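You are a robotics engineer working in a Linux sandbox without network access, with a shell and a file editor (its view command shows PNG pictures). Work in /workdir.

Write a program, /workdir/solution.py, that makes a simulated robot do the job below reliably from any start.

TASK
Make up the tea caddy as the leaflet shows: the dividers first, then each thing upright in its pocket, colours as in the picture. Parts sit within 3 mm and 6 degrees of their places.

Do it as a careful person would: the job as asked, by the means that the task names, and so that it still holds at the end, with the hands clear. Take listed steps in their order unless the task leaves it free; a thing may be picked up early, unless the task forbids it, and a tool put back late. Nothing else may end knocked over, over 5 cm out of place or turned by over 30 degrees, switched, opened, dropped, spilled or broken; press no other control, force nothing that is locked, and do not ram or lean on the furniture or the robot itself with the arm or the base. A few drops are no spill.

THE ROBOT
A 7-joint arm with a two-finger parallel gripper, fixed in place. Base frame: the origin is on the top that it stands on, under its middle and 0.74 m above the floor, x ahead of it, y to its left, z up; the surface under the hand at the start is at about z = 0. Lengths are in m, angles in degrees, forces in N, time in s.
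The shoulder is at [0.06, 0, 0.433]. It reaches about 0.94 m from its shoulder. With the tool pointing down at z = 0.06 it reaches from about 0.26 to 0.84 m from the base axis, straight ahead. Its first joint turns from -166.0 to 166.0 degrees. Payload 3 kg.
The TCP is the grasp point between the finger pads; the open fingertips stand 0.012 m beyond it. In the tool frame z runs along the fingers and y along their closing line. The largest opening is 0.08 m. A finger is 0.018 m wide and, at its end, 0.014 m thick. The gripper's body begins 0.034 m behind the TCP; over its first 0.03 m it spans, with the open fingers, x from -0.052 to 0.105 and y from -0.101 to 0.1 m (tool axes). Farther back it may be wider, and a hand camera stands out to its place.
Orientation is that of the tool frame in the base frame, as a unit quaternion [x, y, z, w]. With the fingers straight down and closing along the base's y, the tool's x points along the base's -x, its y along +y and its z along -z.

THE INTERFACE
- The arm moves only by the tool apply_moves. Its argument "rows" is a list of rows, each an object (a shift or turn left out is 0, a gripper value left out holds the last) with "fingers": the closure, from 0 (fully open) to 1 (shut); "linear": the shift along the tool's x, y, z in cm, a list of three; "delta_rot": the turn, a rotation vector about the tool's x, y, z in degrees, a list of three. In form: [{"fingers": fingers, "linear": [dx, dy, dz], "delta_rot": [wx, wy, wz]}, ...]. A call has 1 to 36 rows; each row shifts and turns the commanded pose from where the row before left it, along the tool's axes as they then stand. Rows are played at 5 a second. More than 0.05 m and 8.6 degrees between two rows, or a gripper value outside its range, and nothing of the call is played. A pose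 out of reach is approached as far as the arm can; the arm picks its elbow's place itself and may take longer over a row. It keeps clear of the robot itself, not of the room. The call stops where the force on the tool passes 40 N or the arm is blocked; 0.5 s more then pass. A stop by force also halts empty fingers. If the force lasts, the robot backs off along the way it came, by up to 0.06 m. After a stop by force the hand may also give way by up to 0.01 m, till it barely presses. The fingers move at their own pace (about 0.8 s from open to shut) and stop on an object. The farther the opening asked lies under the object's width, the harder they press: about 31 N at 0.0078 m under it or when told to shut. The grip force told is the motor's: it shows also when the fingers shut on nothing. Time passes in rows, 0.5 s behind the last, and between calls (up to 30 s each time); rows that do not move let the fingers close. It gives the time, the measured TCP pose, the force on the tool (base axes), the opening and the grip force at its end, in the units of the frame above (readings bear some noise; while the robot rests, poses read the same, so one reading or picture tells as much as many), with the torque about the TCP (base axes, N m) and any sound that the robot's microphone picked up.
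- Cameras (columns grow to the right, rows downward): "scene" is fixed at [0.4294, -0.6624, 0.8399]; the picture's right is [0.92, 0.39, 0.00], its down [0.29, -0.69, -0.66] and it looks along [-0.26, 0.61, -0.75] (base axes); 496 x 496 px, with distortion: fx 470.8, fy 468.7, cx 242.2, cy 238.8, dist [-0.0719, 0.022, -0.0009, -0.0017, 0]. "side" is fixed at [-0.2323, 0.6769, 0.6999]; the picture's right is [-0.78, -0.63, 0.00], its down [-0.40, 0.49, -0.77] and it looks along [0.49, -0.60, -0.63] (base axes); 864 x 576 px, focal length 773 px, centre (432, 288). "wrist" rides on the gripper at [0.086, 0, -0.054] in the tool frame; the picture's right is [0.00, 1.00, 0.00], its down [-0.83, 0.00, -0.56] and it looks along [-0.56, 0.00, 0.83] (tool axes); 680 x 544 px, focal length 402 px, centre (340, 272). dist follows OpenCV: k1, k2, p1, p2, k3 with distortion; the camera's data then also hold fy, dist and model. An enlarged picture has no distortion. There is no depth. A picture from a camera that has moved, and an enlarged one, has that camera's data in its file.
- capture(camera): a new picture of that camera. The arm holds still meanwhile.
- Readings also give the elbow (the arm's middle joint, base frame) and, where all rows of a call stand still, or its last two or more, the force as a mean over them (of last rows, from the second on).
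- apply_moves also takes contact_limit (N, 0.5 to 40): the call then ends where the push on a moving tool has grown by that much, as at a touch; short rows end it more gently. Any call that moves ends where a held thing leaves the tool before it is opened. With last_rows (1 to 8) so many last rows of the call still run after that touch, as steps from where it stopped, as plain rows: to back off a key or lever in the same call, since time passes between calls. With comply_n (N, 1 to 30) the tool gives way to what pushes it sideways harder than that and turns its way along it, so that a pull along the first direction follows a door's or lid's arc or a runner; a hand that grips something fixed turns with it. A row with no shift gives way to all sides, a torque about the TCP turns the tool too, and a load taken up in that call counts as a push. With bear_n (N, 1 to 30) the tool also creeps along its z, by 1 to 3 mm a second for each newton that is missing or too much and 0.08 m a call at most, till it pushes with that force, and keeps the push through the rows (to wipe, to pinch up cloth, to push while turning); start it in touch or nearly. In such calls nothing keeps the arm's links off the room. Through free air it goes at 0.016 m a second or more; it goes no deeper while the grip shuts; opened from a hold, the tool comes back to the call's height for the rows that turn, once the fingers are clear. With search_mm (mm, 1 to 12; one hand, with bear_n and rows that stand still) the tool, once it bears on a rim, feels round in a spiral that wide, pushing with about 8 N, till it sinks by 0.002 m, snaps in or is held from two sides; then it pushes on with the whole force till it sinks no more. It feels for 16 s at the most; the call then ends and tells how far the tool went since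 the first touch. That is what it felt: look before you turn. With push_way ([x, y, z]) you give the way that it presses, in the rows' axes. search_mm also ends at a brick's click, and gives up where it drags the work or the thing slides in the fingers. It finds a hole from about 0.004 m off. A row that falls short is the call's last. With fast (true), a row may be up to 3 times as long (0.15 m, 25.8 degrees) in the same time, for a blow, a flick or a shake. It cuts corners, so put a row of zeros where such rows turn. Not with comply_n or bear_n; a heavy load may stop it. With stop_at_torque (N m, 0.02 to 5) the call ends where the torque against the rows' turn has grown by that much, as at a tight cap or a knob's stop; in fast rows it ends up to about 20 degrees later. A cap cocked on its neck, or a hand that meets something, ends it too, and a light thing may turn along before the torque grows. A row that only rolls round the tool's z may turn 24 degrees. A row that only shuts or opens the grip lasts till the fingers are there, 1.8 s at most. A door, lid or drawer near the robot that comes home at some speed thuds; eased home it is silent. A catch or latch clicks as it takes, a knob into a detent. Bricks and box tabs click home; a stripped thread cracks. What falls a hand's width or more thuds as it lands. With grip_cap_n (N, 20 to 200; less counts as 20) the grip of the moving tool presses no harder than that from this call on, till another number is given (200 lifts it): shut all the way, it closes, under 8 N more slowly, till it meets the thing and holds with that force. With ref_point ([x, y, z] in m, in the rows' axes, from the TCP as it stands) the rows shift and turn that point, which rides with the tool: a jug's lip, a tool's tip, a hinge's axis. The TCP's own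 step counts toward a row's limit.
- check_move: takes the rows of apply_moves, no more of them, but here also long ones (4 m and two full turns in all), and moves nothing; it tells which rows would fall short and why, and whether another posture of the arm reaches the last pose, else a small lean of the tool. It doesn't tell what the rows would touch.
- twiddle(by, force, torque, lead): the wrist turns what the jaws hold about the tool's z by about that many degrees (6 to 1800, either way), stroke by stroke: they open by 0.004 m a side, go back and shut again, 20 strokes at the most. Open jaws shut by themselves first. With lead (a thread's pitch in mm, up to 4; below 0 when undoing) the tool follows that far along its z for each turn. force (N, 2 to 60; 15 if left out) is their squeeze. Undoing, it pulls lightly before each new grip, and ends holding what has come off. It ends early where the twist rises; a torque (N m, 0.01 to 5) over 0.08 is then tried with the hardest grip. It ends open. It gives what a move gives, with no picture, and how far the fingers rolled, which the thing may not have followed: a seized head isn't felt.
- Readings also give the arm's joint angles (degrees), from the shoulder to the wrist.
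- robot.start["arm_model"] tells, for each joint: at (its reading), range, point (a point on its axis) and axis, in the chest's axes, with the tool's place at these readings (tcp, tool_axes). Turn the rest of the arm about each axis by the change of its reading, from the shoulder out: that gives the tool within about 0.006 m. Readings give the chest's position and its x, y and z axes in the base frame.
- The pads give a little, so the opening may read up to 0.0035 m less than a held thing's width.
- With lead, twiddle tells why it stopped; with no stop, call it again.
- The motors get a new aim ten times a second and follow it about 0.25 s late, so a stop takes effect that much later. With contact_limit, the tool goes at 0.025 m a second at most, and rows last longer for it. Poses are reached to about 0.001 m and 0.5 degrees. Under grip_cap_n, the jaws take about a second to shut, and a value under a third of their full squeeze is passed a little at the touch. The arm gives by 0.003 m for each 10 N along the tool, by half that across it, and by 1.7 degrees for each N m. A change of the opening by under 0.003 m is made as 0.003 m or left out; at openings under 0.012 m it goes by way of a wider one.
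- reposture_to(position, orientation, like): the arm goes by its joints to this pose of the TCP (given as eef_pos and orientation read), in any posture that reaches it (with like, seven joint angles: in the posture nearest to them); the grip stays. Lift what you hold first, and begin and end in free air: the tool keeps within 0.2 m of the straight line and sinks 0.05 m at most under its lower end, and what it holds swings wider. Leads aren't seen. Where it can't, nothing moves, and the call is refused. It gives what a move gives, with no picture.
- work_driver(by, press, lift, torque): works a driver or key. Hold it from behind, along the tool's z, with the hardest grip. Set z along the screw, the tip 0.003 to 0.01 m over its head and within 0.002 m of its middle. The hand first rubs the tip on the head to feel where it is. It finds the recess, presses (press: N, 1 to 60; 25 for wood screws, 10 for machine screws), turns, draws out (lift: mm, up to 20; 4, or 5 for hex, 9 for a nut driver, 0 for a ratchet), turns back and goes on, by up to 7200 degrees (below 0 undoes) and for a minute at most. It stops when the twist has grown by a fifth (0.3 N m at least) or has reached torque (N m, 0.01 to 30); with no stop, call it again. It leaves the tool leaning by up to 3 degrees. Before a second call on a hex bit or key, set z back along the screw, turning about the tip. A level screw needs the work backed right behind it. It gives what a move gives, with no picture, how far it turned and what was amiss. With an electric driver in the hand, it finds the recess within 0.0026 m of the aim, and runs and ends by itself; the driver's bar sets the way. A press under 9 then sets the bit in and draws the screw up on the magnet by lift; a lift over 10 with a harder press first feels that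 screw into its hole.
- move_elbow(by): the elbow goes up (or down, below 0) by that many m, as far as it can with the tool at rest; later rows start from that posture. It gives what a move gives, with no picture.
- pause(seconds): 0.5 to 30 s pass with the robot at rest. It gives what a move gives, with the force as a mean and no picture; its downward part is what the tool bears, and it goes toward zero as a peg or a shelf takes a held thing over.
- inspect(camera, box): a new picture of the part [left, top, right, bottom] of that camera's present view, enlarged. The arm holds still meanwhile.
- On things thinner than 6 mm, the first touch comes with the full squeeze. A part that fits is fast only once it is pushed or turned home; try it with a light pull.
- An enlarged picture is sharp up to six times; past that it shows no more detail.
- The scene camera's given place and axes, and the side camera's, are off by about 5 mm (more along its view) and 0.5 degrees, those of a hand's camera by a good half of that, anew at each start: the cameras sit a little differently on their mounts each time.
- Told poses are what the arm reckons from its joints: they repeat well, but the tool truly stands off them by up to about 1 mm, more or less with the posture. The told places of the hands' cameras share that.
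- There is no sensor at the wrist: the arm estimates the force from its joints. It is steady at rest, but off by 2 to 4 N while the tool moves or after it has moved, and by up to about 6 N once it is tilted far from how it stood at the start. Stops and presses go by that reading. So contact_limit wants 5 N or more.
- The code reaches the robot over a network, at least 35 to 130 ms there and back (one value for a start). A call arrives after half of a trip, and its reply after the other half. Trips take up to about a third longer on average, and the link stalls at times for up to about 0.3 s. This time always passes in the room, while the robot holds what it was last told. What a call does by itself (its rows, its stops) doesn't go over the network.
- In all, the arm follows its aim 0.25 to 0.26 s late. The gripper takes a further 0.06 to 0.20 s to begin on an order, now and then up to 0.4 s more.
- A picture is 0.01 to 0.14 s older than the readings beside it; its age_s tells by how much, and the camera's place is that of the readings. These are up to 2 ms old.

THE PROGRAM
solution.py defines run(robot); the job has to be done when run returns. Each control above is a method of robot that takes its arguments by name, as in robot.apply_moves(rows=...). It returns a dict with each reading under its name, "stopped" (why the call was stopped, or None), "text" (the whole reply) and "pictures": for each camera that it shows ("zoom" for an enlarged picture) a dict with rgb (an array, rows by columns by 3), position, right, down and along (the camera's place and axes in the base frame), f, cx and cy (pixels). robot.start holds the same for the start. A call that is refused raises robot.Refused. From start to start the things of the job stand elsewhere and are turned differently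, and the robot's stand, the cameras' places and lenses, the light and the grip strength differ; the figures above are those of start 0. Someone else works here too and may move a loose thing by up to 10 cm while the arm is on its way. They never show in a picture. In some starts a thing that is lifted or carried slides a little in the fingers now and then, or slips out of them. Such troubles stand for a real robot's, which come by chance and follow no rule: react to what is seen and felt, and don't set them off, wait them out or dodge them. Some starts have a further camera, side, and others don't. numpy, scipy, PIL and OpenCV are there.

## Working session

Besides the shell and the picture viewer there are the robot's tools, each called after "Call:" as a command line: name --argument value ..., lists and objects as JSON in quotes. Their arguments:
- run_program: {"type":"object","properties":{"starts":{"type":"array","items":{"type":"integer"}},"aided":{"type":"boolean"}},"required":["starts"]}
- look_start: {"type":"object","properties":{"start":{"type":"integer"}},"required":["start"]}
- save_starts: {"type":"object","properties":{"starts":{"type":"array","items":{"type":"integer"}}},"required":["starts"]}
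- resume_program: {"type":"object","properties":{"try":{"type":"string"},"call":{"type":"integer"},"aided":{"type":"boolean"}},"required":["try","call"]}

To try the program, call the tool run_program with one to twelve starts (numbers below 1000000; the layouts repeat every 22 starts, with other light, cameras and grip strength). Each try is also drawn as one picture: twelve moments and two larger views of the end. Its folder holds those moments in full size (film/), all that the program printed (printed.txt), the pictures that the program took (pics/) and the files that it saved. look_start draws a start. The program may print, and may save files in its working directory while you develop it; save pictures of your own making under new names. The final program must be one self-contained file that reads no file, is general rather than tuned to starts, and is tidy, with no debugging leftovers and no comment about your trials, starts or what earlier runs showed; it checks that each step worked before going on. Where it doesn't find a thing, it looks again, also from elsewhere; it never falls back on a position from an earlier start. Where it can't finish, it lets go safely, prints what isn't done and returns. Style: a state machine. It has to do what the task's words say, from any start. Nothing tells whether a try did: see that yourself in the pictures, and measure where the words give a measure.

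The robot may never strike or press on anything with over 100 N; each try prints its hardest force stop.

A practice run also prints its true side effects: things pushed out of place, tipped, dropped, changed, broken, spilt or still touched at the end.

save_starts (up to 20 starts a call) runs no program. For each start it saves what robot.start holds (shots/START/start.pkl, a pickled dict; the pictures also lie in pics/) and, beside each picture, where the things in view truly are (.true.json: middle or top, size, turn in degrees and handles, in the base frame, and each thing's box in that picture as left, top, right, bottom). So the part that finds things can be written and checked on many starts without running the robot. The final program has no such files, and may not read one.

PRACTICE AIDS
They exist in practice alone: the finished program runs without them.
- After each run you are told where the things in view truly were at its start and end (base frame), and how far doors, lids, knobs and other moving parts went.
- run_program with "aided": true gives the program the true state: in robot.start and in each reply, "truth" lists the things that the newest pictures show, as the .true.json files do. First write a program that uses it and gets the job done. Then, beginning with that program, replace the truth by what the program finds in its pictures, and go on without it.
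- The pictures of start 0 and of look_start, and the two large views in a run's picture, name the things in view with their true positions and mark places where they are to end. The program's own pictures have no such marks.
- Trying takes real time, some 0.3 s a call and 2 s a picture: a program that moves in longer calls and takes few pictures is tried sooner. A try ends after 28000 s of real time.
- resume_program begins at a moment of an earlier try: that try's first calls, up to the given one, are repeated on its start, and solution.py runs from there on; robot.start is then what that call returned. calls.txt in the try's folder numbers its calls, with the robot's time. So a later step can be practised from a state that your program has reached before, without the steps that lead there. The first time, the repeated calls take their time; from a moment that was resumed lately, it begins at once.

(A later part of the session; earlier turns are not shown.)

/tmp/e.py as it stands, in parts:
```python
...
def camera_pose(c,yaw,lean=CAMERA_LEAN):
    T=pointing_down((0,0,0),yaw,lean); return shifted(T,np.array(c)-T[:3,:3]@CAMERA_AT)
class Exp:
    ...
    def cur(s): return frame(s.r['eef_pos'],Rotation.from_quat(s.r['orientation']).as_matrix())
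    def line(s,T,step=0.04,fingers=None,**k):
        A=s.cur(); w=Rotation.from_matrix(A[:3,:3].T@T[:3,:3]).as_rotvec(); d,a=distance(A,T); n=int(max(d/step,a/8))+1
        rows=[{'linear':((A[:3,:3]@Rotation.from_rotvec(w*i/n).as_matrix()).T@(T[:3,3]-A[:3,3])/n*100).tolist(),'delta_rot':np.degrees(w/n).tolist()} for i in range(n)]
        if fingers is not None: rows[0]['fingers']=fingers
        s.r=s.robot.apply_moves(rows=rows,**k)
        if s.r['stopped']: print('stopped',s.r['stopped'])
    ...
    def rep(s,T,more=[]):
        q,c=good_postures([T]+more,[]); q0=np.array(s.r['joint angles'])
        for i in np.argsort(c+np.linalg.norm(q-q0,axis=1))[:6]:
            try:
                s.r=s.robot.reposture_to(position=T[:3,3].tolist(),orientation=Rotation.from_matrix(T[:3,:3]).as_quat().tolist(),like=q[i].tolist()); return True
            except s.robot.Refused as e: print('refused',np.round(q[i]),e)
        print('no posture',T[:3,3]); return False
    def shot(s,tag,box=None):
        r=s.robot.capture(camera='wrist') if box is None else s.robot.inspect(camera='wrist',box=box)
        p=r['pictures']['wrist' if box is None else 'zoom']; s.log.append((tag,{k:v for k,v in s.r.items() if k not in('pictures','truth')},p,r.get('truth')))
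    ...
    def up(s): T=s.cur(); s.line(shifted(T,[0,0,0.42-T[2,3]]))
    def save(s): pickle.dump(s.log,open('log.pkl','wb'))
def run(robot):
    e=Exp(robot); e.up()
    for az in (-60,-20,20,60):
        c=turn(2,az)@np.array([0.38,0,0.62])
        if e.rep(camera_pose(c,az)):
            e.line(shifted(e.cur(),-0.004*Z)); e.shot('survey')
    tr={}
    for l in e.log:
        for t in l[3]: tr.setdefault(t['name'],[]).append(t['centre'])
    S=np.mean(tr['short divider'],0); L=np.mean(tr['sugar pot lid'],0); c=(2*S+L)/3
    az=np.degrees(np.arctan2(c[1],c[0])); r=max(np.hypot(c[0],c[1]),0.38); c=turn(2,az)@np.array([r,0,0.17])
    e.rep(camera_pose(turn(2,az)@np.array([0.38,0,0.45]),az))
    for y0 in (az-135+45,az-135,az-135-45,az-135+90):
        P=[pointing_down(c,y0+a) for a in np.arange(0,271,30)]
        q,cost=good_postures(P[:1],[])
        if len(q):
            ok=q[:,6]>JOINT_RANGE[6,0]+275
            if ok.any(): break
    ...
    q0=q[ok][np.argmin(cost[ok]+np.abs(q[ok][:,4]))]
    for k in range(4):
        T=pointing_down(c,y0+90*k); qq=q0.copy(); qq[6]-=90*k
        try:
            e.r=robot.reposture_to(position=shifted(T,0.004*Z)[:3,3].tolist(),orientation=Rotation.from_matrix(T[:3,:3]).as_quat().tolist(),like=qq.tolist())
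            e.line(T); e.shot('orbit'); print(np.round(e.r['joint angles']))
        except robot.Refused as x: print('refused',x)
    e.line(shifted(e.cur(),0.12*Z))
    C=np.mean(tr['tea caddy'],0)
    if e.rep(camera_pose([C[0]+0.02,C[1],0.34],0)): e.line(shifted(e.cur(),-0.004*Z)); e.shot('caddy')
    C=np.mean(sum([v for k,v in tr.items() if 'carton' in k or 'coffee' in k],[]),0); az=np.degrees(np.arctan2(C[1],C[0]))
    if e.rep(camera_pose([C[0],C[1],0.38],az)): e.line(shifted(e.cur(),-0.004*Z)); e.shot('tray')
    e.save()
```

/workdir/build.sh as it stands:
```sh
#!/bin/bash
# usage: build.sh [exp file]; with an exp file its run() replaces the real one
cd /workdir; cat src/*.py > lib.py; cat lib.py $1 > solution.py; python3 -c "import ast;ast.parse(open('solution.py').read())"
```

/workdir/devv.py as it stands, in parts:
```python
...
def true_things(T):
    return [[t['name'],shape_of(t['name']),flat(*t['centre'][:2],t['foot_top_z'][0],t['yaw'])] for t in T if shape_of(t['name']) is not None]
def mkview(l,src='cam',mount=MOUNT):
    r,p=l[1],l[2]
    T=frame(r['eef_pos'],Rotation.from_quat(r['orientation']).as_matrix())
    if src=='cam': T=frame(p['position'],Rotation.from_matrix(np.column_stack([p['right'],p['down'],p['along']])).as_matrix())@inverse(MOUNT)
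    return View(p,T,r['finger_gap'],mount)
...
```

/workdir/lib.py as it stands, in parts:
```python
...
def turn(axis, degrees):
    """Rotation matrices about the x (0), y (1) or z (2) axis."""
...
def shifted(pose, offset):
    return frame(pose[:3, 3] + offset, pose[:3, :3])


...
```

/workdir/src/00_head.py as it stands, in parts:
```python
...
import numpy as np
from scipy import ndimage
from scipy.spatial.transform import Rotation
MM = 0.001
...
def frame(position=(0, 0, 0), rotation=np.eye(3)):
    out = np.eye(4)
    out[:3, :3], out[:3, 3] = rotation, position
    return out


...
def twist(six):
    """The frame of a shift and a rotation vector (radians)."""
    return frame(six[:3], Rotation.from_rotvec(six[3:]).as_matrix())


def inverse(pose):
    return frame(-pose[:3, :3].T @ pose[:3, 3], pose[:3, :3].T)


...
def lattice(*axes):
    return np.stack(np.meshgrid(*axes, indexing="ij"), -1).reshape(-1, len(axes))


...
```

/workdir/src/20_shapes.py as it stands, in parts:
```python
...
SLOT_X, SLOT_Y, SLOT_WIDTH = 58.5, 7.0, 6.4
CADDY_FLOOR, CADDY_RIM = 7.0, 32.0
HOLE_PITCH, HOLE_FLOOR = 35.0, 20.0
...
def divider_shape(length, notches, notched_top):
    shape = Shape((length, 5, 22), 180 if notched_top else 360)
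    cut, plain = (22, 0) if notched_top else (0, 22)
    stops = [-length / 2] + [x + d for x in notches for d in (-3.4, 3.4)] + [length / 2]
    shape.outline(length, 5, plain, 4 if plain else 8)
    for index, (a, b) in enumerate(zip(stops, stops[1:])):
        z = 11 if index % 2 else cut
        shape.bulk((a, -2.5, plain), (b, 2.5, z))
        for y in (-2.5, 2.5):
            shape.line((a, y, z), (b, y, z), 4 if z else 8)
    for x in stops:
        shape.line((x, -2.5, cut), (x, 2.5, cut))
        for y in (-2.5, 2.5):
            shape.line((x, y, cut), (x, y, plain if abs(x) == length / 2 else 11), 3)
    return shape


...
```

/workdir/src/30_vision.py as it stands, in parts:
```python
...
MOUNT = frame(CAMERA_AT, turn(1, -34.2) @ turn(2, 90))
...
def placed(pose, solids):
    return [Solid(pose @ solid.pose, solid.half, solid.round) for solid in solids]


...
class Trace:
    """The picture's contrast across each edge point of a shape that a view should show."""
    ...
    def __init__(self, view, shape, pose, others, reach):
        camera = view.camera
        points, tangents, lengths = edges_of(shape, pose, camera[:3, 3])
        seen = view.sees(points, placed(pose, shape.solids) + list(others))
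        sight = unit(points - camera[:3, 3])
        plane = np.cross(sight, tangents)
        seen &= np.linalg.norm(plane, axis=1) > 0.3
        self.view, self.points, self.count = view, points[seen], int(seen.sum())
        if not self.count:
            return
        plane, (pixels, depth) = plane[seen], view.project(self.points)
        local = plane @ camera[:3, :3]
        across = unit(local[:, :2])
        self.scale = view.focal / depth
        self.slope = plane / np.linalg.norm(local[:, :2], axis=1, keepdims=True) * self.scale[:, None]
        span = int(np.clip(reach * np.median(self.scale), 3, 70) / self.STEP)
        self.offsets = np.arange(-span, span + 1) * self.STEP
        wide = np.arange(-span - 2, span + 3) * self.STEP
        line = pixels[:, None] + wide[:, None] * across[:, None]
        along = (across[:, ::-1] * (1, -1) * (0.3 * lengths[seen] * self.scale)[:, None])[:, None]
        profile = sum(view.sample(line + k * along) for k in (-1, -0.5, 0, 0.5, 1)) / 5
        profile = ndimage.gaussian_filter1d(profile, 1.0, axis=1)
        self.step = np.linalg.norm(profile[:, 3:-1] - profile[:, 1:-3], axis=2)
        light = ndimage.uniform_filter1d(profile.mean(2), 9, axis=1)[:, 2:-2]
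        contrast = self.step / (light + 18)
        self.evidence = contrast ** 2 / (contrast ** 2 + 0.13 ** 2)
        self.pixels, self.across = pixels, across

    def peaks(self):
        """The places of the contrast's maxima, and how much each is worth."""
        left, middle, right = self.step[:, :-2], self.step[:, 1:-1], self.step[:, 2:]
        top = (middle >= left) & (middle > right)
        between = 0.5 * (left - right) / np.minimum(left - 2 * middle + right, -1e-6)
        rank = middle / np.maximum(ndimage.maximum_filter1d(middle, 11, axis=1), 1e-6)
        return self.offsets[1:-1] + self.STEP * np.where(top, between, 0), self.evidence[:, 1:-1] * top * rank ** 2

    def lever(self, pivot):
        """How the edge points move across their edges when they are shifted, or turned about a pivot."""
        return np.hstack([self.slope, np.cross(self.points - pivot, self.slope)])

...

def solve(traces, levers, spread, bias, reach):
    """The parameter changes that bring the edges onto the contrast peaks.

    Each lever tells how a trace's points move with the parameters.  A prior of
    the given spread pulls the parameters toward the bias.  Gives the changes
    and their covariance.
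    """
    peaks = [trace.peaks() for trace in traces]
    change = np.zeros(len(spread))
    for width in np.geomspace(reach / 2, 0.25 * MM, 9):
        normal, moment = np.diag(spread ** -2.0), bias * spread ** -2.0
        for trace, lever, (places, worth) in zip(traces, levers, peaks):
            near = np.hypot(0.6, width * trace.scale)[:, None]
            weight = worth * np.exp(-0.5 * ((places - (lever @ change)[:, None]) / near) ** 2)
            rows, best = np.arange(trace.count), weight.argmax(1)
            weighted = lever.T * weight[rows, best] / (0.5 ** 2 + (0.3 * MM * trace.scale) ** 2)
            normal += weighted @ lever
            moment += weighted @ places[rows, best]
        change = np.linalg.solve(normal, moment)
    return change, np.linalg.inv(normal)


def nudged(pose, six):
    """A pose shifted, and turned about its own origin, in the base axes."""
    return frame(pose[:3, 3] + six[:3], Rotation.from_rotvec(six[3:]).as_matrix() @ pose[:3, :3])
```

View /workdir/v/a.png

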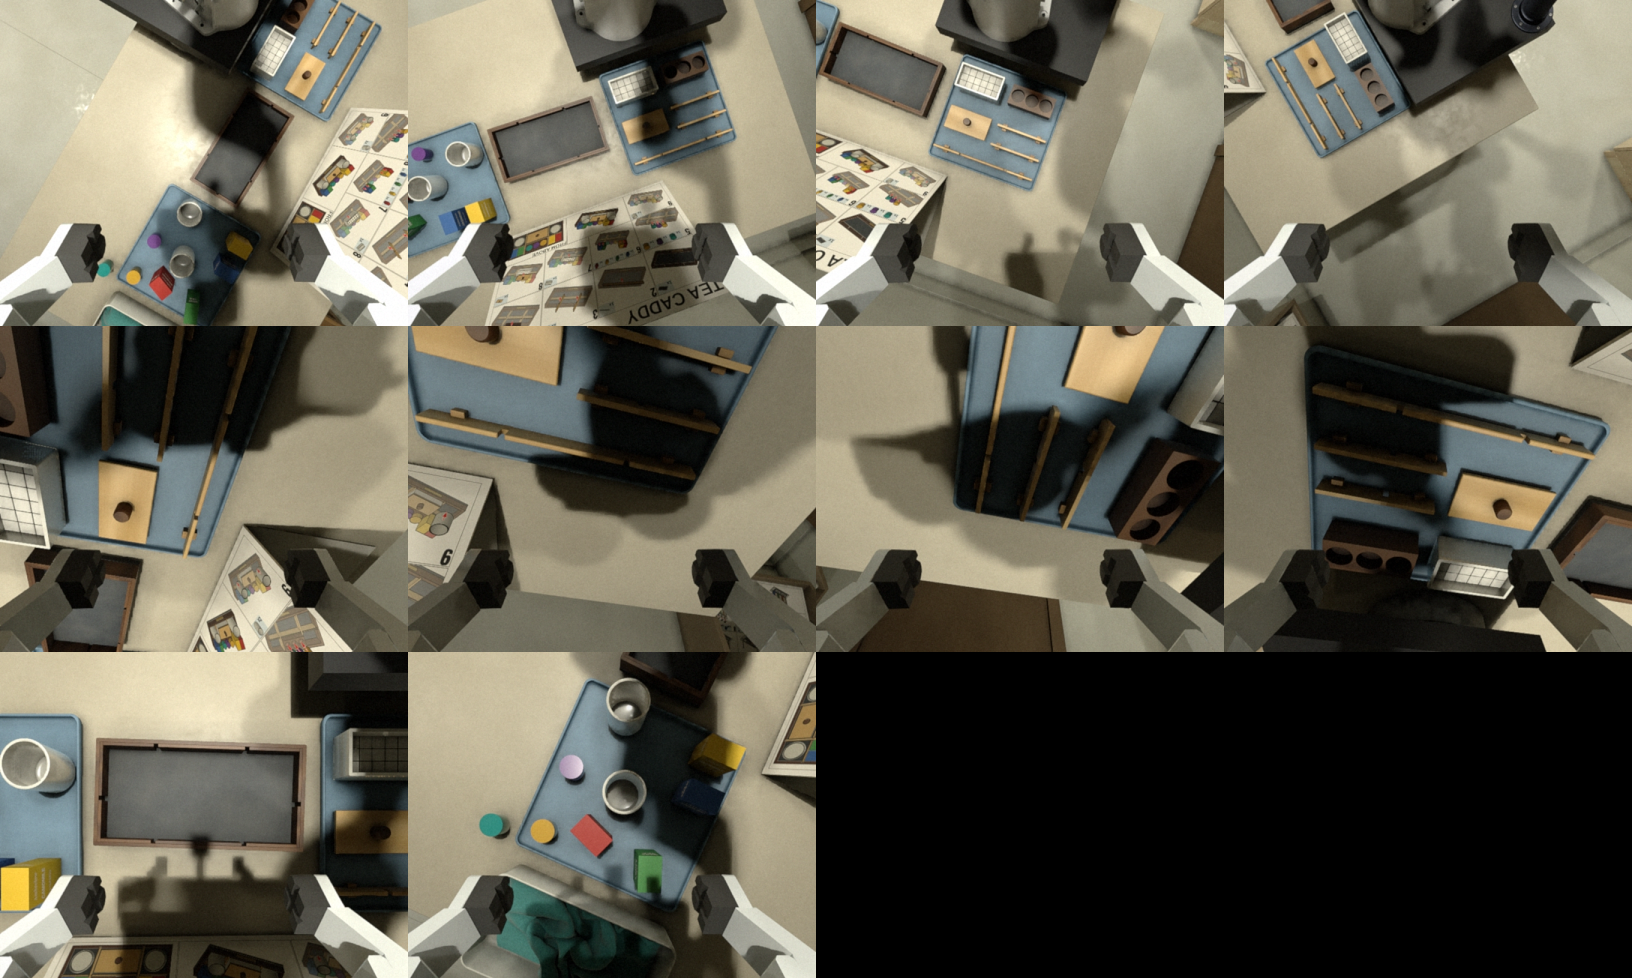

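```bash
cd /workdir && cat > exp/e5.py <<'EOF'
def run(robot):
    e=Exp(robot); e.up()
    def look(tag,c,yaw,lean=34):
        if e.rep(camera_pose(np.array(c)+0.004*Z,yaw,lean)): e.line(camera_pose(c,yaw,lean)); e.shot(tag)
    for az in (-63,-21,21,63): look('survey',turn(2,az)@np.array([0.44,0,0.62]),az)
    tr={}
    for l in e.log:
        for t in l[3]: tr.setdefault(t['name'],[]).append(t)
    S=np.mean([t['centre'] for t in tr['short divider']],0); yaw=tr['short divider'][0]['yaw']+90
    look('notch',S+turn(2,yaw)@np.array([-0.07,0,0.3]),yaw,25)
    look('notch',S+turn(2,yaw)@np.array([0.16,0,0.24]),yaw+180,5)
    e.line(shifted(e.cur(),0.12*Z))
    C=np.array(tr['tea caddy'][0]['centre']); az=np.degrees(np.arctan2(C[1],C[0]))
    for a in (180,90,0,-90): look('caddy',[C[0]+0.04,C[1],0.36],az+a,34 if a==0 else 25)
    C=np.mean([t['centre'] for k,v in tr.items() if 'carton' in k or 'coffee' in k for t in v],0); az=np.degrees(np.arctan2(C[1],C[0]))
    look('tray',[C[0],C[1],0.38],az)
    e.save()
EOF
cat exp/common.py exp/e5.py > /tmp/e.py; ./build.sh /tmp/e.py
```

```text
(no output)
```

Call:
run_program --starts '[24,25,28,29,31,36,39,43]' --aided true

```text
start 24: the program ran to its end; ended at 42 s after 32 calls; force stops 0; side effects: none; picture: runs/011_start24/film.png
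truly, at the start (base frame, m): tea caddy middle [0.241, 0.161, 0.016], turned -88.0 degrees; long divider middle [0.386, 0.471, 0.015], turned -87.0 degrees; sugar pot lid middle [0.31, 0.388, 0.018], turned -111.0 degrees; short divider middle [0.333, 0.533, 0.015], turned -87.0 degrees; short divider middle [0.283, 0.531, 0.015], turned -87.0 degrees; purple coffee pod middle [0.11, -0.192, 0.016], turned 124.0 degrees; gold coffee pod middle [0.186, -0.216, 0.02], turned -30.0 degrees; teal coffee pod middle [0.257, -0.264, 0.02], turned -141.0 degrees; sugar pot middle [0.21, 0.392, 0.024], turned -87.0 degrees; pod block middle [0.204, 0.524, 0.021], turned -87.0 degrees; tea cup middle [0.282, -0.047, 0.035], turned 20.0 degrees; tea cup middle [0.298, -0.173, 0.035], turned 9.0 degrees; mint tea carton middle [0.321, -0.244, 0.036], turned 0.0 degrees; breakfast tea carton middle [0.37, -0.187, 0.036], turned -90.0 degrees; camomile tea carton middle [0.37, -0.059, 0.036], turned -90.0 degrees; jasmine tea carton middle [0.37, -0.123, 0.036], turned -90.0 degrees
truly, at the end (base frame, m): tea caddy middle [0.241, 0.161, 0.016], turned -88.0 degrees; long divider middle [0.386, 0.471, 0.015], turned -87.0 degrees; sugar pot lid middle [0.31, 0.388, 0.018], turned -111.0 degrees; short divider middle [0.333, 0.533, 0.015], turned -87.0 degrees; short divider middle [0.283, 0.531, 0.015], turned -87.0 degrees; purple coffee pod middle [0.11, -0.192, 0.016], turned 124.0 degrees; gold coffee pod middle [0.186, -0.216, 0.02], turned -30.0 degrees; teal coffee pod middle [0.257, -0.264, 0.02], turned -141.0 degrees; sugar pot middle [0.21, 0.392, 0.024], turned -87.0 degrees; pod block middle [0.204, 0.524, 0.021], turned -87.0 degrees; tea cup middle [0.282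, -0.047, 0.035], turned 20.0 degrees; tea cup middle [0.298, -0.173, 0.035], turned 9.0 degrees; mint tea carton middle [0.321, -0.244, 0.036], turned 0.0 degrees; breakfast tea carton middle [0.37, -0.187, 0.036], turned -90.0 degrees; camomile tea carton middle [0.37, -0.059, 0.036], turned -90.0 degrees; jasmine tea carton middle [0.37, -0.123, 0.036], turned -90.0 degrees
no posture [0.23516577 0.13038045 0.27871421]

start 25: the program ran to its end; ended at 38 s after 32 calls; force stops 0; side effects: none; picture: runs/011_start25/film.png
truly, at the start (base frame, m): tea caddy middle [0.319, 0.0, 0.016], turned 89.0 degrees; long divider middle [0.39, 0.305, 0.015], turned -90.0 degrees; sugar pot lid middle [0.31, 0.235, 0.018], turned -90.0 degrees; short divider middle [0.34, 0.37, 0.015], turned -90.0 degrees; short divider middle [0.29, 0.37, 0.015], turned -90.0 degrees; purple coffee pod middle [0.202, -0.383, 0.02], turned -84.0 degrees; gold coffee pod middle [0.113, -0.329, 0.016], turned 32.0 degrees; teal coffee pod middle [0.262, -0.403, 0.02], turned -166.0 degrees; sugar pot middle [0.21, 0.235, 0.024], turned -90.0 degrees; pod block middle [0.21, 0.367, 0.021], turned -90.0 degrees; tea cup middle [0.284, -0.197, 0.035], turned -169.0 degrees; tea cup middle [0.273, -0.31, 0.035], turned -90.0 degrees; mint tea carton middle [0.37, -0.401, 0.036], turned -90.0 degrees; breakfast tea carton middle [0.37, -0.337, 0.036], turned -90.0 degrees; camomile tea carton middle [0.37, -0.209, 0.036], turned -90.0 degrees; jasmine tea carton middle [0.37, -0.273, 0.036], turned -90.0 degrees
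truly, at the end (base frame, m): tea caddy middle [0.319, 0.0, 0.016], turned 89.0 degrees; long divider middle [0.39, 0.305, 0.015], turned -90.0 degrees; sugar pot lid middle [0.31, 0.235, 0.018], turned -90.0 degrees; short divider middle [0.34, 0.37, 0.015], turned -90.0 degrees; short divider middle [0.29, 0.37, 0.015], turned -90.0 degrees; purple coffee pod middle [0.202, -0.383, 0.02], turned -84.0 degrees; gold coffee pod middle [0.113, -0.329, 0.016], turned 32.0 degrees; teal coffee pod middle [0.262, -0.403, 0.02], turned -166.0 degrees; sugar pot middle [0.21, 0.235, 0.024], turned -90.0 degrees; pod block middle [0.21, 0.367, 0.021], turned -90.0 degrees; tea cup middle [0.284, -0.197, 0.035], turned -169.0 degrees; tea cup middle [0.273, -0.31, 0.035], turned -90.0 degrees; mint tea carton middle [0.37, -0.401, 0.036], turned -90.0 degrees; breakfast tea carton middle [0.37, -0.337, 0.036], turned -90.0 degrees; camomile tea carton middle [0.37, -0.209, 0.036], turned -90.0 degrees; jasmine tea carton middle [0.37, -0.273, 0.036], turned -90.0 degrees
no posture [3.03878916e-01 6.75038585e-18 2.78714209e-01]

start 28: the program ran to its end; ended at 45 s after 35 calls; force stops 0; side effects: none; picture: runs/011_start28/film.png
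truly, at the start (base frame, m): tea caddy middle [0.261, -0.252, 0.016], turned -92.0 degrees; long divider middle [0.39, 0.055, 0.015], turned -90.0 degrees; sugar pot lid middle [0.31, -0.015, 0.018], turned -90.0 degrees; short divider middle [0.34, 0.12, 0.015], turned -90.0 degrees; short divider middle [0.29, 0.12, 0.015], turned -90.0 degrees; purple coffee pod middle [0.19, -0.555, 0.02], turned -90.0 degrees; gold coffee pod middle [0.19, -0.655, 0.02], turned -90.0 degrees; teal coffee pod middle [0.118, -0.678, 0.016], turned 148.0 degrees; sugar pot middle [0.21, -0.015, 0.024], turned -90.0 degrees; pod block middle [0.21, 0.117, 0.021], turned -90.0 degrees; tea cup middle [0.229, -0.449, 0.035], turned 92.0 degrees; tea cup middle [0.273, -0.56, 0.035], turned -90.0 degrees; mint tea carton middle [0.347, -0.644, 0.036], turned 22.0 degrees; breakfast tea carton middle [0.257, -0.629, 0.036], turned 69.0 degrees; camomile tea carton middle [0.37, -0.459, 0.036], turned -90.0 degrees; jasmine tea carton middle [0.37, -0.523, 0.036], turned -90.0 degrees
truly, at the end (base frame, m): tea caddy middle [0.261, -0.252, 0.016], turned -92.0 degrees; long divider middle [0.39, 0.055, 0.015], turned -90.0 degrees; sugar pot lid middle [0.31, -0.015, 0.018], turned -90.0 degrees; short divider middle [0.34, 0.12, 0.015], turned -90.0 degrees; short divider middle [0.29, 0.12, 0.015], turned -90.0 degrees; purple coffee pod middle [0.19, -0.555, 0.02], turned -90.0 degrees; gold coffee pod middle [0.19, -0.655, 0.02], turned -90.0 degrees; teal coffee pod middle [0.118, -0.678, 0.016], turned 148.0 degrees; sugar pot middle [0.21, -0.015, 0.024], turned -90.0 degrees; pod block middle [0.21, 0.117, 0.021], turned -90.0 degrees; tea cup middle [0.229, -0.449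, 0.035], turned 92.0 degrees; tea cup middle [0.273, -0.56, 0.035], turned -90.0 degrees; mint tea carton middle [0.347, -0.644, 0.036], turned 22.0 degrees; breakfast tea carton middle [0.257, -0.629, 0.036], turned 69.0 degrees; camomile tea carton middle [0.37, -0.459, 0.036], turned -90.0 degrees; jasmine tea carton middle [0.37, -0.523, 0.036], turned -90.0 degrees

start 29: the program ran to its end; ended at 39 s after 32 calls; force stops 0; side effects: none; picture: runs/011_start29/film.png
truly, at the start (base frame, m): tea caddy middle [0.284, 0.155, 0.016], turned -92.0 degrees; long divider middle [0.39, 0.455, 0.015], turned -90.0 degrees; sugar pot lid middle [0.31, 0.385, 0.018], turned -90.0 degrees; short divider middle [0.34, 0.52, 0.015], turned -90.0 degrees; short divider middle [0.29, 0.52, 0.015], turned -90.0 degrees; purple coffee pod middle [0.11, -0.262, 0.016], turned 129.0 degrees; gold coffee pod middle [0.317, -0.251, 0.02], turned 66.0 degrees; teal coffee pod middle [0.111, -0.169, 0.016], turned 44.0 degrees; sugar pot middle [0.21, 0.385, 0.024], turned -90.0 degrees; pod block middle [0.21, 0.517, 0.021], turned -90.0 degrees; tea cup middle [0.255, -0.066, 0.035], turned -175.0 degrees; tea cup middle [0.273, -0.16, 0.035], turned -90.0 degrees; mint tea carton middle [0.385, -0.257, 0.036], turned 31.0 degrees; breakfast tea carton middle [0.248, -0.244, 0.036], turned -98.0 degrees; camomile tea carton middle [0.37, -0.059, 0.036], turned -90.0 degrees; jasmine tea carton middle [0.37, -0.123, 0.036], turned -90.0 degrees
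truly, at the end (base frame, m): tea caddy middle [0.284, 0.155, 0.016], turned -92.0 degrees; long divider middle [0.39, 0.455, 0.015], turned -90.0 degrees; sugar pot lid middle [0.31, 0.385, 0.018], turned -90.0 degrees; short divider middle [0.34, 0.52, 0.015], turned -90.0 degrees; short divider middle [0.29, 0.52, 0.015], turned -90.0 degrees; purple coffee pod middle [0.11, -0.262, 0.016], turned 129.0 degrees; gold coffee pod middle [0.317, -0.251, 0.02], turned 66.0 degrees; teal coffee pod middle [0.111, -0.169, 0.016], turned 44.0 degrees; sugar pot middle [0.21, 0.385, 0.024], turned -90.0 degrees; pod block middle [0.21, 0.517, 0.021], turned -90.0 degrees; tea cup middle [0.255, -0.066, 0.035], turned -175.0 degrees; tea cup middle [0.273, -0.16, 0.035], turned -90.0 degrees; mint tea carton middle [0.385, -0.257, 0.036], turned 31.0 degrees; breakfast tea carton middle [0.248, -0.244, 0.036], turned -98.0 degrees; camomile tea carton middle [0.37, -0.059, 0.036], turned -90.0 degrees; jasmine tea carton middle [0.37, -0.123, 0.036], turned -90.0 degrees
no posture [0.27561596 0.12859322 0.27871421]

start 31: the program ran to its end; ended at 40 s after 32 calls; force stops 0; side effects: none; picture: runs/011_start31/film.png
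truly, at the start (base frame, m): tea caddy middle [0.315, -0.056, 0.016], turned 81.0 degrees; long divider middle [0.381, 0.274, 0.015], turned -87.0 degrees; sugar pot lid middle [0.305, 0.2, 0.018], turned -87.0 degrees; short divider middle [0.327, 0.336, 0.015], turned -87.0 degrees; short divider middle [0.277, 0.333, 0.015], turned -87.0 degrees; purple coffee pod middle [0.112, -0.423, 0.016], turned -156.0 degrees; gold coffee pod middle [0.298, -0.438, 0.02], turned 92.0 degrees; teal coffee pod middle [0.127, -0.492, 0.016], turned 158.0 degrees; sugar pot middle [0.205, 0.194, 0.024], turned -87.0 degrees; pod block middle [0.198, 0.326, 0.021], turned -87.0 degrees; tea cup middle [0.273, -0.27, 0.035], turned -90.0 degrees; tea cup middle [0.273, -0.36, 0.035], turned -90.0 degrees; mint tea carton middle [0.178, -0.409, 0.036], turned -14.0 degrees; breakfast tea carton middle [0.38, -0.434, 0.036], turned 159.0 degrees; camomile tea carton middle [0.37, -0.259, 0.036], turned -90.0 degrees; jasmine tea carton middle [0.37, -0.323, 0.036], turned -90.0 degrees
truly, at the end (base frame, m): tea caddy middle [0.315, -0.056, 0.016], turned 81.0 degrees; long divider middle [0.381, 0.274, 0.015], turned -87.0 degrees; sugar pot lid middle [0.305, 0.2, 0.018], turned -87.0 degrees; short divider middle [0.327, 0.336, 0.015], turned -87.0 degrees; short divider middle [0.277, 0.333, 0.015], turned -87.0 degrees; purple coffee pod middle [0.112, -0.423, 0.016], turned -156.0 degrees; gold coffee pod middle [0.298, -0.438, 0.02], turned 92.0 degrees; teal coffee pod middle [0.127, -0.492, 0.016], turned 158.0 degrees; sugar pot middle [0.205, 0.194, 0.024], turned -87.0 degrees; pod block middle [0.198, 0.326, 0.021], turned -87.0 degrees; tea cup middle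 [0.273, -0.27, 0.035], turned -90.0 degrees; tea cup middle [0.273, -0.36, 0.035], turned -90.0 degrees; mint tea carton middle [0.178, -0.409, 0.036], turned -14.0 degrees; breakfast tea carton middle [0.38, -0.434, 0.036], turned 159.0 degrees; camomile tea carton middle [0.37, -0.259, 0.036], turned -90.0 degrees; jasmine tea carton middle [0.37, -0.323, 0.036], turned -90.0 degrees
no posture [ 0.30072985 -0.04635197  0.27871421]

start 36: the program ran to its end; ended at 41 s after 32 calls; force stops 0; side effects: none; picture: runs/011_start36/film.png
truly, at the start (base frame, m): tea caddy middle [0.28, -0.073, 0.016], turned -130.0 degrees; long divider middle [0.598, 0.046, 0.015], turned -135.0 degrees; sugar pot lid middle [0.492, 0.035, 0.019], turned -123.0 degrees; short divider middle [0.608, 0.127, 0.015], turned -135.0 degrees; short divider middle [0.573, 0.163, 0.015], turned -135.0 degrees; purple coffee pod middle [-0.043, -0.208, 0.016], turned -131.0 degrees; gold coffee pod middle [0.035, -0.389, 0.02], turned 70.0 degrees; teal coffee pod middle [-0.002, -0.272, 0.02], turned 158.0 degrees; sugar pot middle [0.421, 0.124, 0.024], turned -135.0 degrees; pod block middle [0.514, 0.217, 0.021], turned -135.0 degrees; tea cup middle [0.144, -0.243, 0.035], turned -135.0 degrees; tea cup middle [0.093, -0.327, 0.035], turned -60.0 degrees; mint tea carton middle [0.074, -0.442, 0.036], turned -162.0 degrees; breakfast tea carton middle [0.129, -0.394, 0.036], turned -135.0 degrees; camomile tea carton middle [0.22, -0.303, 0.036], turned -135.0 degrees; jasmine tea carton middle [0.175, -0.349, 0.036], turned -135.0 degrees
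truly, at the end (base frame, m): tea caddy middle [0.28, -0.073, 0.016], turned -130.0 degrees; long divider middle [0.598, 0.046, 0.015], turned -135.0 degrees; sugar pot lid middle [0.492, 0.035, 0.019], turned -123.0 degrees; short divider middle [0.608, 0.127, 0.015], turned -135.0 degrees; short divider middle [0.573, 0.163, 0.015], turned -135.0 degrees; purple coffee pod middle [-0.043, -0.208, 0.016], turned -131.0 degrees; gold coffee pod middle [0.035, -0.389, 0.02], turned 70.0 degrees; teal coffee pod middle [-0.002, -0.272, 0.02], turned 158.0 degrees; sugar pot middle [0.421, 0.124, 0.024], turned -135.0 degrees; pod block middle [0.514, 0.217, 0.021], turned -135.0 degrees; tea cup middle [0.144, -0.243, 0.035], turned -135.0 degrees; tea cup middle [0.093, -0.327, 0.035], turned -60.0 degrees; mint tea carton middle [0.074, -0.442, 0.036], turned -162.0 degrees; breakfast tea carton middle [0.129, -0.394, 0.036], turned -135.0 degrees; camomile tea carton middle [0.22, -0.303, 0.036], turned -135.0 degrees; jasmine tea carton middle [0.175, -0.349, 0.036], turned -135.0 degrees
no posture [ 0.26666187 -0.05909399  0.27871421]

start 39: the program ran to its end; ended at 39 s after 32 calls; force stops 0; side effects: none; picture: runs/011_start39/film.png
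truly, at the start (base frame, m): tea caddy middle [0.272, -0.053, 0.016], turned -79.0 degrees; long divider middle [0.39, 0.255, 0.015], turned -90.0 degrees; sugar pot lid middle [0.31, 0.185, 0.018], turned -90.0 degrees; short divider middle [0.34, 0.32, 0.015], turned -90.0 degrees; short divider middle [0.29, 0.32, 0.015], turned -90.0 degrees; purple coffee pod middle [0.306, -0.468, 0.02], turned -78.0 degrees; gold coffee pod middle [0.384, -0.468, 0.02], turned 168.0 degrees; teal coffee pod middle [0.114, -0.471, 0.016], turned 157.0 degrees; sugar pot middle [0.21, 0.185, 0.024], turned -90.0 degrees; pod block middle [0.21, 0.317, 0.021], turned -90.0 degrees; tea cup middle [0.269, -0.258, 0.035], turned 24.0 degrees; tea cup middle [0.273, -0.36, 0.035], turned -90.0 degrees; mint tea carton middle [0.12, -0.392, 0.032], turned 137.0 degrees; breakfast tea carton middle [0.364, -0.406, 0.036], turned 114.0 degrees; camomile tea carton middle [0.37, -0.259, 0.036], turned -90.0 degrees; jasmine tea carton middle [0.37, -0.323, 0.036], turned -90.0 degrees
truly, at the end (base frame, m): tea caddy middle [0.272, -0.053, 0.016], turned -79.0 degrees; long divider middle [0.39, 0.255, 0.015], turned -90.0 degrees; sugar pot lid middle [0.31, 0.185, 0.018], turned -90.0 degrees; short divider middle [0.34, 0.32, 0.015], turned -90.0 degrees; short divider middle [0.29, 0.32, 0.015], turned -90.0 degrees; purple coffee pod middle [0.306, -0.468, 0.02], turned -78.0 degrees; gold coffee pod middle [0.384, -0.468, 0.02], turned 168.0 degrees; teal coffee pod middle [0.114, -0.471, 0.016], turned 157.0 degrees; sugar pot middle [0.21, 0.185, 0.024], turned -90.0 degrees; pod block middle [0.21, 0.317, 0.021], turned -90.0 degrees; tea cup middle [0.269, -0.258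, 0.035], turned 24.0 degrees; tea cup middle [0.273, -0.36, 0.035], turned -90.0 degrees; mint tea carton middle [0.12, -0.392, 0.032], turned 137.0 degrees; breakfast tea carton middle [0.364, -0.406, 0.036], turned 114.0 degrees; camomile tea carton middle [0.37, -0.259, 0.036], turned -90.0 degrees; jasmine tea carton middle [0.37, -0.323, 0.036], turned -90.0 degrees
no posture [ 0.25789644 -0.04245776  0.27871421]

start 43: the program ran to its end; ended at 40 s after 32 calls; force stops 0; side effects: none; picture: runs/011_start43/film.png
truly, at the start (base frame, m): tea caddy middle [0.308, -0.085, 0.016], turned 45.0 degrees; long divider middle [0.598, 0.046, 0.015], turned -135.0 degrees; sugar pot lid middle [0.491, 0.053, 0.018], turned -135.0 degrees; short divider middle [0.608, 0.127, 0.015], turned -135.0 degrees; short divider middle [0.573, 0.163, 0.015], turned -135.0 degrees; purple coffee pod middle [-0.004, -0.288, 0.02], turned -55.0 degrees; gold coffee pod middle [0.036, -0.38, 0.02], turned 52.0 degrees; teal coffee pod middle [-0.051, -0.22, 0.016], turned 164.0 degrees; sugar pot middle [0.421, 0.124, 0.024], turned -135.0 degrees; pod block middle [0.514, 0.217, 0.021], turned -135.0 degrees; tea cup middle [0.157, -0.235, 0.035], turned 118.0 degrees; tea cup middle [0.086, -0.329, 0.035], turned -29.0 degrees; mint tea carton middle [0.084, -0.439, 0.036], turned -135.0 degrees; breakfast tea carton middle [0.129, -0.394, 0.036], turned -135.0 degrees; camomile tea carton middle [0.22, -0.303, 0.036], turned -135.0 degrees; jasmine tea carton middle [0.175, -0.349, 0.036], turned -135.0 degrees
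truly, at the end (base frame, m): tea caddy middle [0.308, -0.085, 0.016], turned 45.0 degrees; long divider middle [0.598, 0.046, 0.015], turned -135.0 degrees; sugar pot lid middle [0.491, 0.053, 0.018], turned -135.0 degrees; short divider middle [0.608, 0.127, 0.015], turned -135.0 degrees; short divider middle [0.573, 0.163, 0.015], turned -135.0 degrees; purple coffee pod middle [-0.004, -0.288, 0.02], turned -55.0 degrees; gold coffee pod middle [0.036, -0.38, 0.02], turned 52.0 degrees; teal coffee pod middle [-0.051, -0.22, 0.016], turned 164.0 degrees; sugar pot middle [0.421, 0.124, 0.024], turned -135.0 degrees; pod block middle [0.514, 0.217, 0.021], turned -135.0 degrees; tea cup middle [0.157, -0.235, 0.035], turned 118.0 degrees; tea cup middle [0.086, -0.329, 0.035], turned -29.0 degrees; mint tea carton middle [0.084, -0.439, 0.036], turned -135.0 degrees; breakfast tea carton middle [0.129, -0.394, 0.036], turned -135.0 degrees; camomile tea carton middle [0.22, -0.303, 0.036], turned -135.0 degrees; jasmine tea carton middle [0.175, -0.349, 0.036], turned -135.0 degrees
no posture [ 0.29486521 -0.07033618  0.27871421]
```

```bash
cd /workdir && python3 - <<'EOF'
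import re
s=open('src/30_vision.py').read()
i=s.index('def solve(traces')
s=s[:i]+'''def nudged(pose, six):
    """A pose shifted, and turned about its own origin, in the base axes."""
    return frame(pose[:3, 3] + six[:3], Rotation.from_rotvec(six[3:]).as_matrix() @ pose[:3, :3])


def nudge_between(start, end):
    return np.r_[end[:3, 3] - start[:3, 3], Rotation.from_matrix(end[:3, :3] @ start[:3, :3].T).as_rotvec()]


def doubt(shift, rise, tilt, spin):
    """The covariance of a nudge, from its spreads in mm and degrees."""
    return np.diag(np.r_[np.array([shift, shift, rise]) * MM, np.radians([tilt, tilt, spin])] ** 2)


@dataclass
class Sighting:
    """A pose fitted to one picture, with the normal equations of a further nudge."""
    view: View
    pose: np.ndarray
    normal: np.ndarray
    moment: np.ndarray
    support: float
    length: float


def best_nudge(trace, lever, prior):
    """Searches the three most doubtful ways that a shape may have moved for the most contrast."""
    root = np.linalg.cholesky(prior)
    _, sizes, ways = np.linalg.svd(lever @ root / np.sqrt(trace.count), full_matrices=False)
    steps = np.clip(np.ceil(2.2 * sizes[:3]), 1, (13, 11, 8)).astype(int)
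    grid = lattice(*(np.linspace(-2.5, 2.5, 2 * n + 1) for n in steps))
    grid = grid[np.linalg.norm(grid, axis=1) < 2.8]
    nudges = grid @ ways[:3] @ root.T
    blur = max(0.6, 0.4 * (2.5 * sizes[:3] / steps).max()) / trace.STEP
    places, worth = trace.peaks()
    evidence = ndimage.gaussian_filter1d(worth, blur, axis=1) * blur * 2.5
    index = np.clip(np.rint((nudges @ lever.T - places[0, 0]) / trace.STEP).astype(int), 0, worth.shape[1] - 1)
    score = np.minimum(evidence, 1)[np.arange(trace.count), index] @ trace.lengths / trace.lengths.sum()
    return nudges[np.argmax(score - 0.012 * (grid ** 2).sum(1))]


def fit(view, shape, guess, prior, others=()):
    """Fits a shape to a picture, near a guess whose covariance is the prior."""
    pose, stiffness = guess, np.linalg.inv(prior)
    spread = np.sqrt(np.diag(prior))
    reach = 3 * (spread[:3].max() + spread[3:].max() * shape.size.max() / 2)
    for widths in ((), (2.5, 1.8, 1.3), (1.3, 1, 0.8), (0.8, 0.8)):
        trace = Trace(view, shape, pose, others, 3 * MM if widths else reach)
        if trace.count < 8:
            return Sighting(view, guess, np.zeros((6, 6)), np.zeros(6), 0.0, 0.0)
        lever, (places, worth) = trace.lever(pose[:3, 3]), trace.peaks()
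        change = np.zeros(6) if widths else best_nudge(trace, lever, prior)
        unit_error = np.hypot(0.7, 0.3 * MM * trace.scale)
        for width in widths:
            nearness = np.exp(-0.5 * ((places - (lever @ change)[:, None]) / (width * unit_error)[:, None]) ** 2)
            rows, best = np.arange(trace.count), (worth * nearness).argmax(1)
            weighted = lever.T * (worth * nearness)[rows, best] / unit_error ** 2
            normal, moment = weighted @ lever, weighted @ places[rows, best]
            change = np.linalg.solve(normal + stiffness, moment + stiffness @ nudge_between(pose, guess))
        pose = nudged(pose, change)
    support = (worth * nearness).max(1) @ trace.lengths / trace.lengths.sum()
    return Sighting(view, pose, normal, moment - normal @ change, support, trace.lengths.sum())


def carried_along(origin, pose):
    """How a pose is nudged when it rides on a frame that is nudged about an origin."""
    out = np.eye(6)
    out[:3, 3:] = np.cross(np.eye(3), pose[:3, 3] - origin).T
    return out


def adjust(mount, sightings, poses, priors):
    """The camera's mount and the things' poses that agree best with the sightings of each thing."""
    views = list({id(s.view): s.view for group in sightings for s in group}.values())
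    blocks = [doubt(3, 3, 0.35, 0.35)] + list(priors) + [doubt(0.4, 0.4, 0.05, 0.05)] * len(views)
    stiffness = linalg.block_diag(*map(np.linalg.inv, blocks))
    change, terms = np.zeros(len(stiffness)), []
    for index, (group, pose) in enumerate(zip(sightings, poses)):
        for seen in group:
            camera, link = seen.view.camera, np.zeros((6, len(change)))
            link[:, :6] = -carried_along(camera[:3, 3], pose) @ np.kron(np.eye(2), camera[:3, :3])
            link[:, 6 + 6 * index:][:, :6] = np.eye(6)
            link[:, 6 + 6 * (len(poses) + views.index(seen.view)):][:, :6] = -carried_along(camera[:3, 3], pose)
            terms.append((seen, link, nudge_between(pose, seen.pose)))
    for tolerance in (1e6, 1000, 300, 100, 50, 50):
        normal, moment = stiffness.copy(), np.zeros(len(change))
        for seen, link, offset in terms:
            miss = link @ change - offset
            trust = 1 / (1 + miss @ seen.normal @ miss / tolerance)
            normal += trust * link.T @ seen.normal @ link
            moment += trust * link.T @ (seen.normal @ offset + seen.moment)
        change = np.linalg.solve(normal, moment)
    nudges = change.reshape(-1, 6)
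    return mount @ twist(nudges[0]), [nudged(pose, six) for pose, six in zip(poses, nudges[1:])]


'''
s=s.replace("self.view, self.points, self.count = view, points[seen], int(seen.sum())","self.points, self.lengths, self.count = points[seen], lengths[seen], int(seen.sum())")
s=s.replace("(0.3 * lengths[seen] * self.scale)","(0.3 * self.lengths * self.scale)")
open('src/30_vision.py','w').write(s)
s=open('src/00_head.py').read().replace("from scipy import ndimage","from scipy import linalg, ndimage"); open('src/00_head.py','w').write(s)
s=open('src/20_shapes.py').read().replace("CADDY_FLOOR, CADDY_RIM = 7.0, 32.0","CADDY_FLOOR, CADDY_RIM = 9.0, 32.0").replace("for d in (-3.4, 3.4)","for d in (-3.0, 3.0)"); open('src/20_shapes.py','w').write(s)
EOF
./build.sh; cat >> devv.py <<'EOF'

U=np.array([1000]*3+[57.3]*3)
def load_run(p):
    L=pickle.load(open(p+'/log.pkl','rb')); th={}
    for l in L:
        for t in l[3] or []: th[(t['name'],tuple(t['centre']))]=t
    return L,true_things(th.values())
def others_of(things,i): return [x for j,(_,s2,P2) in enumerate(things) if j!=i for x in placed(P2,s2.solids)]
def calib(L,things,src,rounds=2,mount=MOUNT):
    things=[list(t) for t in things]
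    for k in range(rounds):
        views=[mkview(l,src,mount) for l in L]; S=[]
        for i,(n,s,P) in enumerate(things):
            o=others_of(things,i)
            g=[fit(v,s,P,doubt(3.5,2,0.4,1.5) if k==0 else doubt(1,1,0.2,0.4),o) for v in views]
            S.append([x for x in g if x.support>0.35 and x.length>0.06])
        mount,P=adjust(mount,S,[t[2] for t in things],[doubt(5,0.7,0.1,2)]*len(things))
        for t,p in zip(things,P): t[2]=p
    return mount,things,S
EOF
python3 - <<'EOF'
from devv import *
import time
for p in sorted(glob.glob('runs/011_*')):
    L,T=load_run(p)
    for src in ('tcp','cam'):
        t0=time.time(); m,th,S=calib(L,T,src)
        E=np.array([nudge_between(a[2],b[2]) for a,b in zip(T,th)])*U
        print(p[-7:],src,'mount',nudge_between(np.eye(4),inverse(MOUNT)@m)*U,'mean',E.mean(0)[:3],'sd',E.std(0)[:3],'n',sum(map(len,S)),'%.1fs'%(time.time()-t0))
EOF
```

```text
start24 tcp mount [-0.74  0.52 -3.43 -0.07  0.33  0.05] mean [ 0.03  0.28 -0.03] sd [0.41 1.28 1.33] n 92 2.7s
start24 cam mount [-0.84  0.67 -3.05 -0.06  0.36  0.06] mean [ 0.66 -0.27 -0.02] sd [0.32 0.24 0.66] n 92 2.6s
start25 tcp mount [ 0.3  -3.04  0.3   0.05 -0.32 -0.06] mean [-0.22 -0.49  0.02] sd [0.37 0.32 0.72] n 86 2.6s
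start25 cam mount [ 0.1  -3.08  0.78  0.03 -0.29 -0.09] mean [ 1.46 -0.    0.03] sd [0.36 0.28 0.67] n 86 2.6s
start28 tcp mount [ 2.98  3.67 -3.7  -0.11  0.4   0.06] mean [-0.8   0.23  0.05] sd [0.71 1.76 1.53] n 94 2.8s
start28 cam mount [ 3.29  3.76 -2.57 -0.11  0.35  0.02] mean [ 0.21 -1.02  0.  ] sd [0.59 1.36 0.67] n 94 3.1s
start29 tcp mount [-3.2  -1.16 -7.65 -0.43 -0.09 -0.14] mean [-0.03  0.28 -0.04] sd [0.3  1.09 1.3 ] n 94 2.6s
start29 cam mount [-3.36 -0.93 -7.27 -0.4  -0.07 -0.15] mean [-1.23  0.31  0.01] sd [0.3  0.33 1.14] n 94 2.8s
start31 tcp mount [ 1.01 -1.23 -0.21 -0.27  0.07  0.56] mean [-0.55 -0.6   0.11] sd [0.19 0.19 0.57] n 88 2.5s
start31 cam mount [ 0.99 -1.31  0.02 -0.23  0.05  0.58] mean [-1.49 -0.66  0.14] sd [0.23 0.19 0.55] n 88 2.5s
start36 tcp mount [ 1.43  1.37 -0.32 -0.36 -0.03  0.19] mean [0.19 0.17 0.02] sd [0.32 0.45 0.62] n 88 2.6s
start36 cam mount [ 1.75  1.4   0.41 -0.36 -0.07  0.17] mean [-0.64 -0.19  0.01] sd [1.07 1.29 0.61] n 88 2.6s
start39 tcp mount [-1.68  1.97 -0.15  0.05  0.29  0.13] mean [-0.51 -0.64  0.04] sd [0.27 0.34 0.65] n 88 2.6s
start39 cam mount [-1.49  1.85  0.26  0.02  0.22  0.25] mean [ 0.5  -0.63  0.05] sd [0.43 0.38 0.63] n 88 2.5s
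start43 tcp mount [ 2.1  -3.05 -2.59 -0.23 -0.03  0.21] mean [0.26 0.24 0.04] sd [0.33 0.66 1.16] n 91 2.6s
start43 cam mount [ 2.01 -2.96 -2.04 -0.18 -0.03  0.23] mean [-0.89 -0.54 -0.  ] sd [0.36 0.7  1.22] n 91 2.6s
```

```bash
cd /workdir && sed -i 's/blocks = \[doubt(3, 3, 0.35, 0.35)\]/blocks = [doubt(3, 5, 0.35, 0.35)]/' src/30_vision.py && ./build.sh && python3 - <<'EOF'
from devv import *
R={}
for p in sorted(glob.glob('runs/011_*')):
    L,T=load_run(p)
    m,th,S=calib(L,T,'cam',3)
    E=np.array([nudge_between(a[2],b[2]) for a,b in zip(T,th)])*U; E[:,:2]-=np.median(E[:,:2],0)
    for t,e,s in zip(T,E,S): R.setdefault(t[0],[]).append(np.r_[e[:3],e[5],np.mean([x.support for x in s])])
    pickle.dump((m,[(n,P) for n,_,P in th]),open(p+'/cal.pkl','wb'))
for n,v in R.items(): v=np.array(v); print(n.ljust(22),'mean',v.mean(0),'max',np.abs(v).max(0)[:4])
EOF
```

```text
tea caddy              mean [ 0.2   0.05 -0.23  0.1   0.65] max [0.57 0.67 0.61 0.54]
long divider           mean [ 0.28  0.24 -1.08 -0.    0.63] max [0.79 0.71 1.46 0.23]
sugar pot lid          mean [0.31 0.13 0.83 0.05 0.76] max [0.61 0.54 1.26 0.36]
short divider          mean [ 0.67  0.65 -0.56  0.06  0.64] max [4.57 5.   0.98 0.28]
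purple coffee pod      mean [-0.   -0.32  0.21  0.02  0.57] max [0.64 1.15 1.19 0.08]
gold coffee pod        mean [-0.03 -0.24 -0.27 -0.    0.69] max [0.89 0.6  0.72 0.02]
teal coffee pod        mean [-0.17 -0.27  0.13  0.01  0.58] max [0.68 1.43 1.65 0.04]
sugar pot              mean [-0.1   0.35 -0.49 -0.03  0.58] max [0.64 0.61 1.06 0.16]
pod block              mean [ 0.05  0.52 -0.3  -0.01  0.65] max [0.65 0.94 0.78 0.23]
tea cup                mean [-0.15 -0.1   1.49 -0.28  0.56] max [0.49 0.51 4.52 1.32]
mint tea carton        mean [ 0.05 -0.78  0.28 -0.02  0.65] max [0.56 4.36 1.76 1.33]
breakfast tea carton   mean [ 0.08 -0.31 -0.34 -0.16  0.73] max [0.68 0.65 1.24 0.41]
camomile tea carton    mean [ 0.01 -0.59  0.15 -0.05  0.76] max [0.39 0.91 0.48 0.19]
jasmine tea carton     mean [-0.02 -0.19  0.16  0.08  0.68] max [0.43 0.53 0.46 0.22]
```

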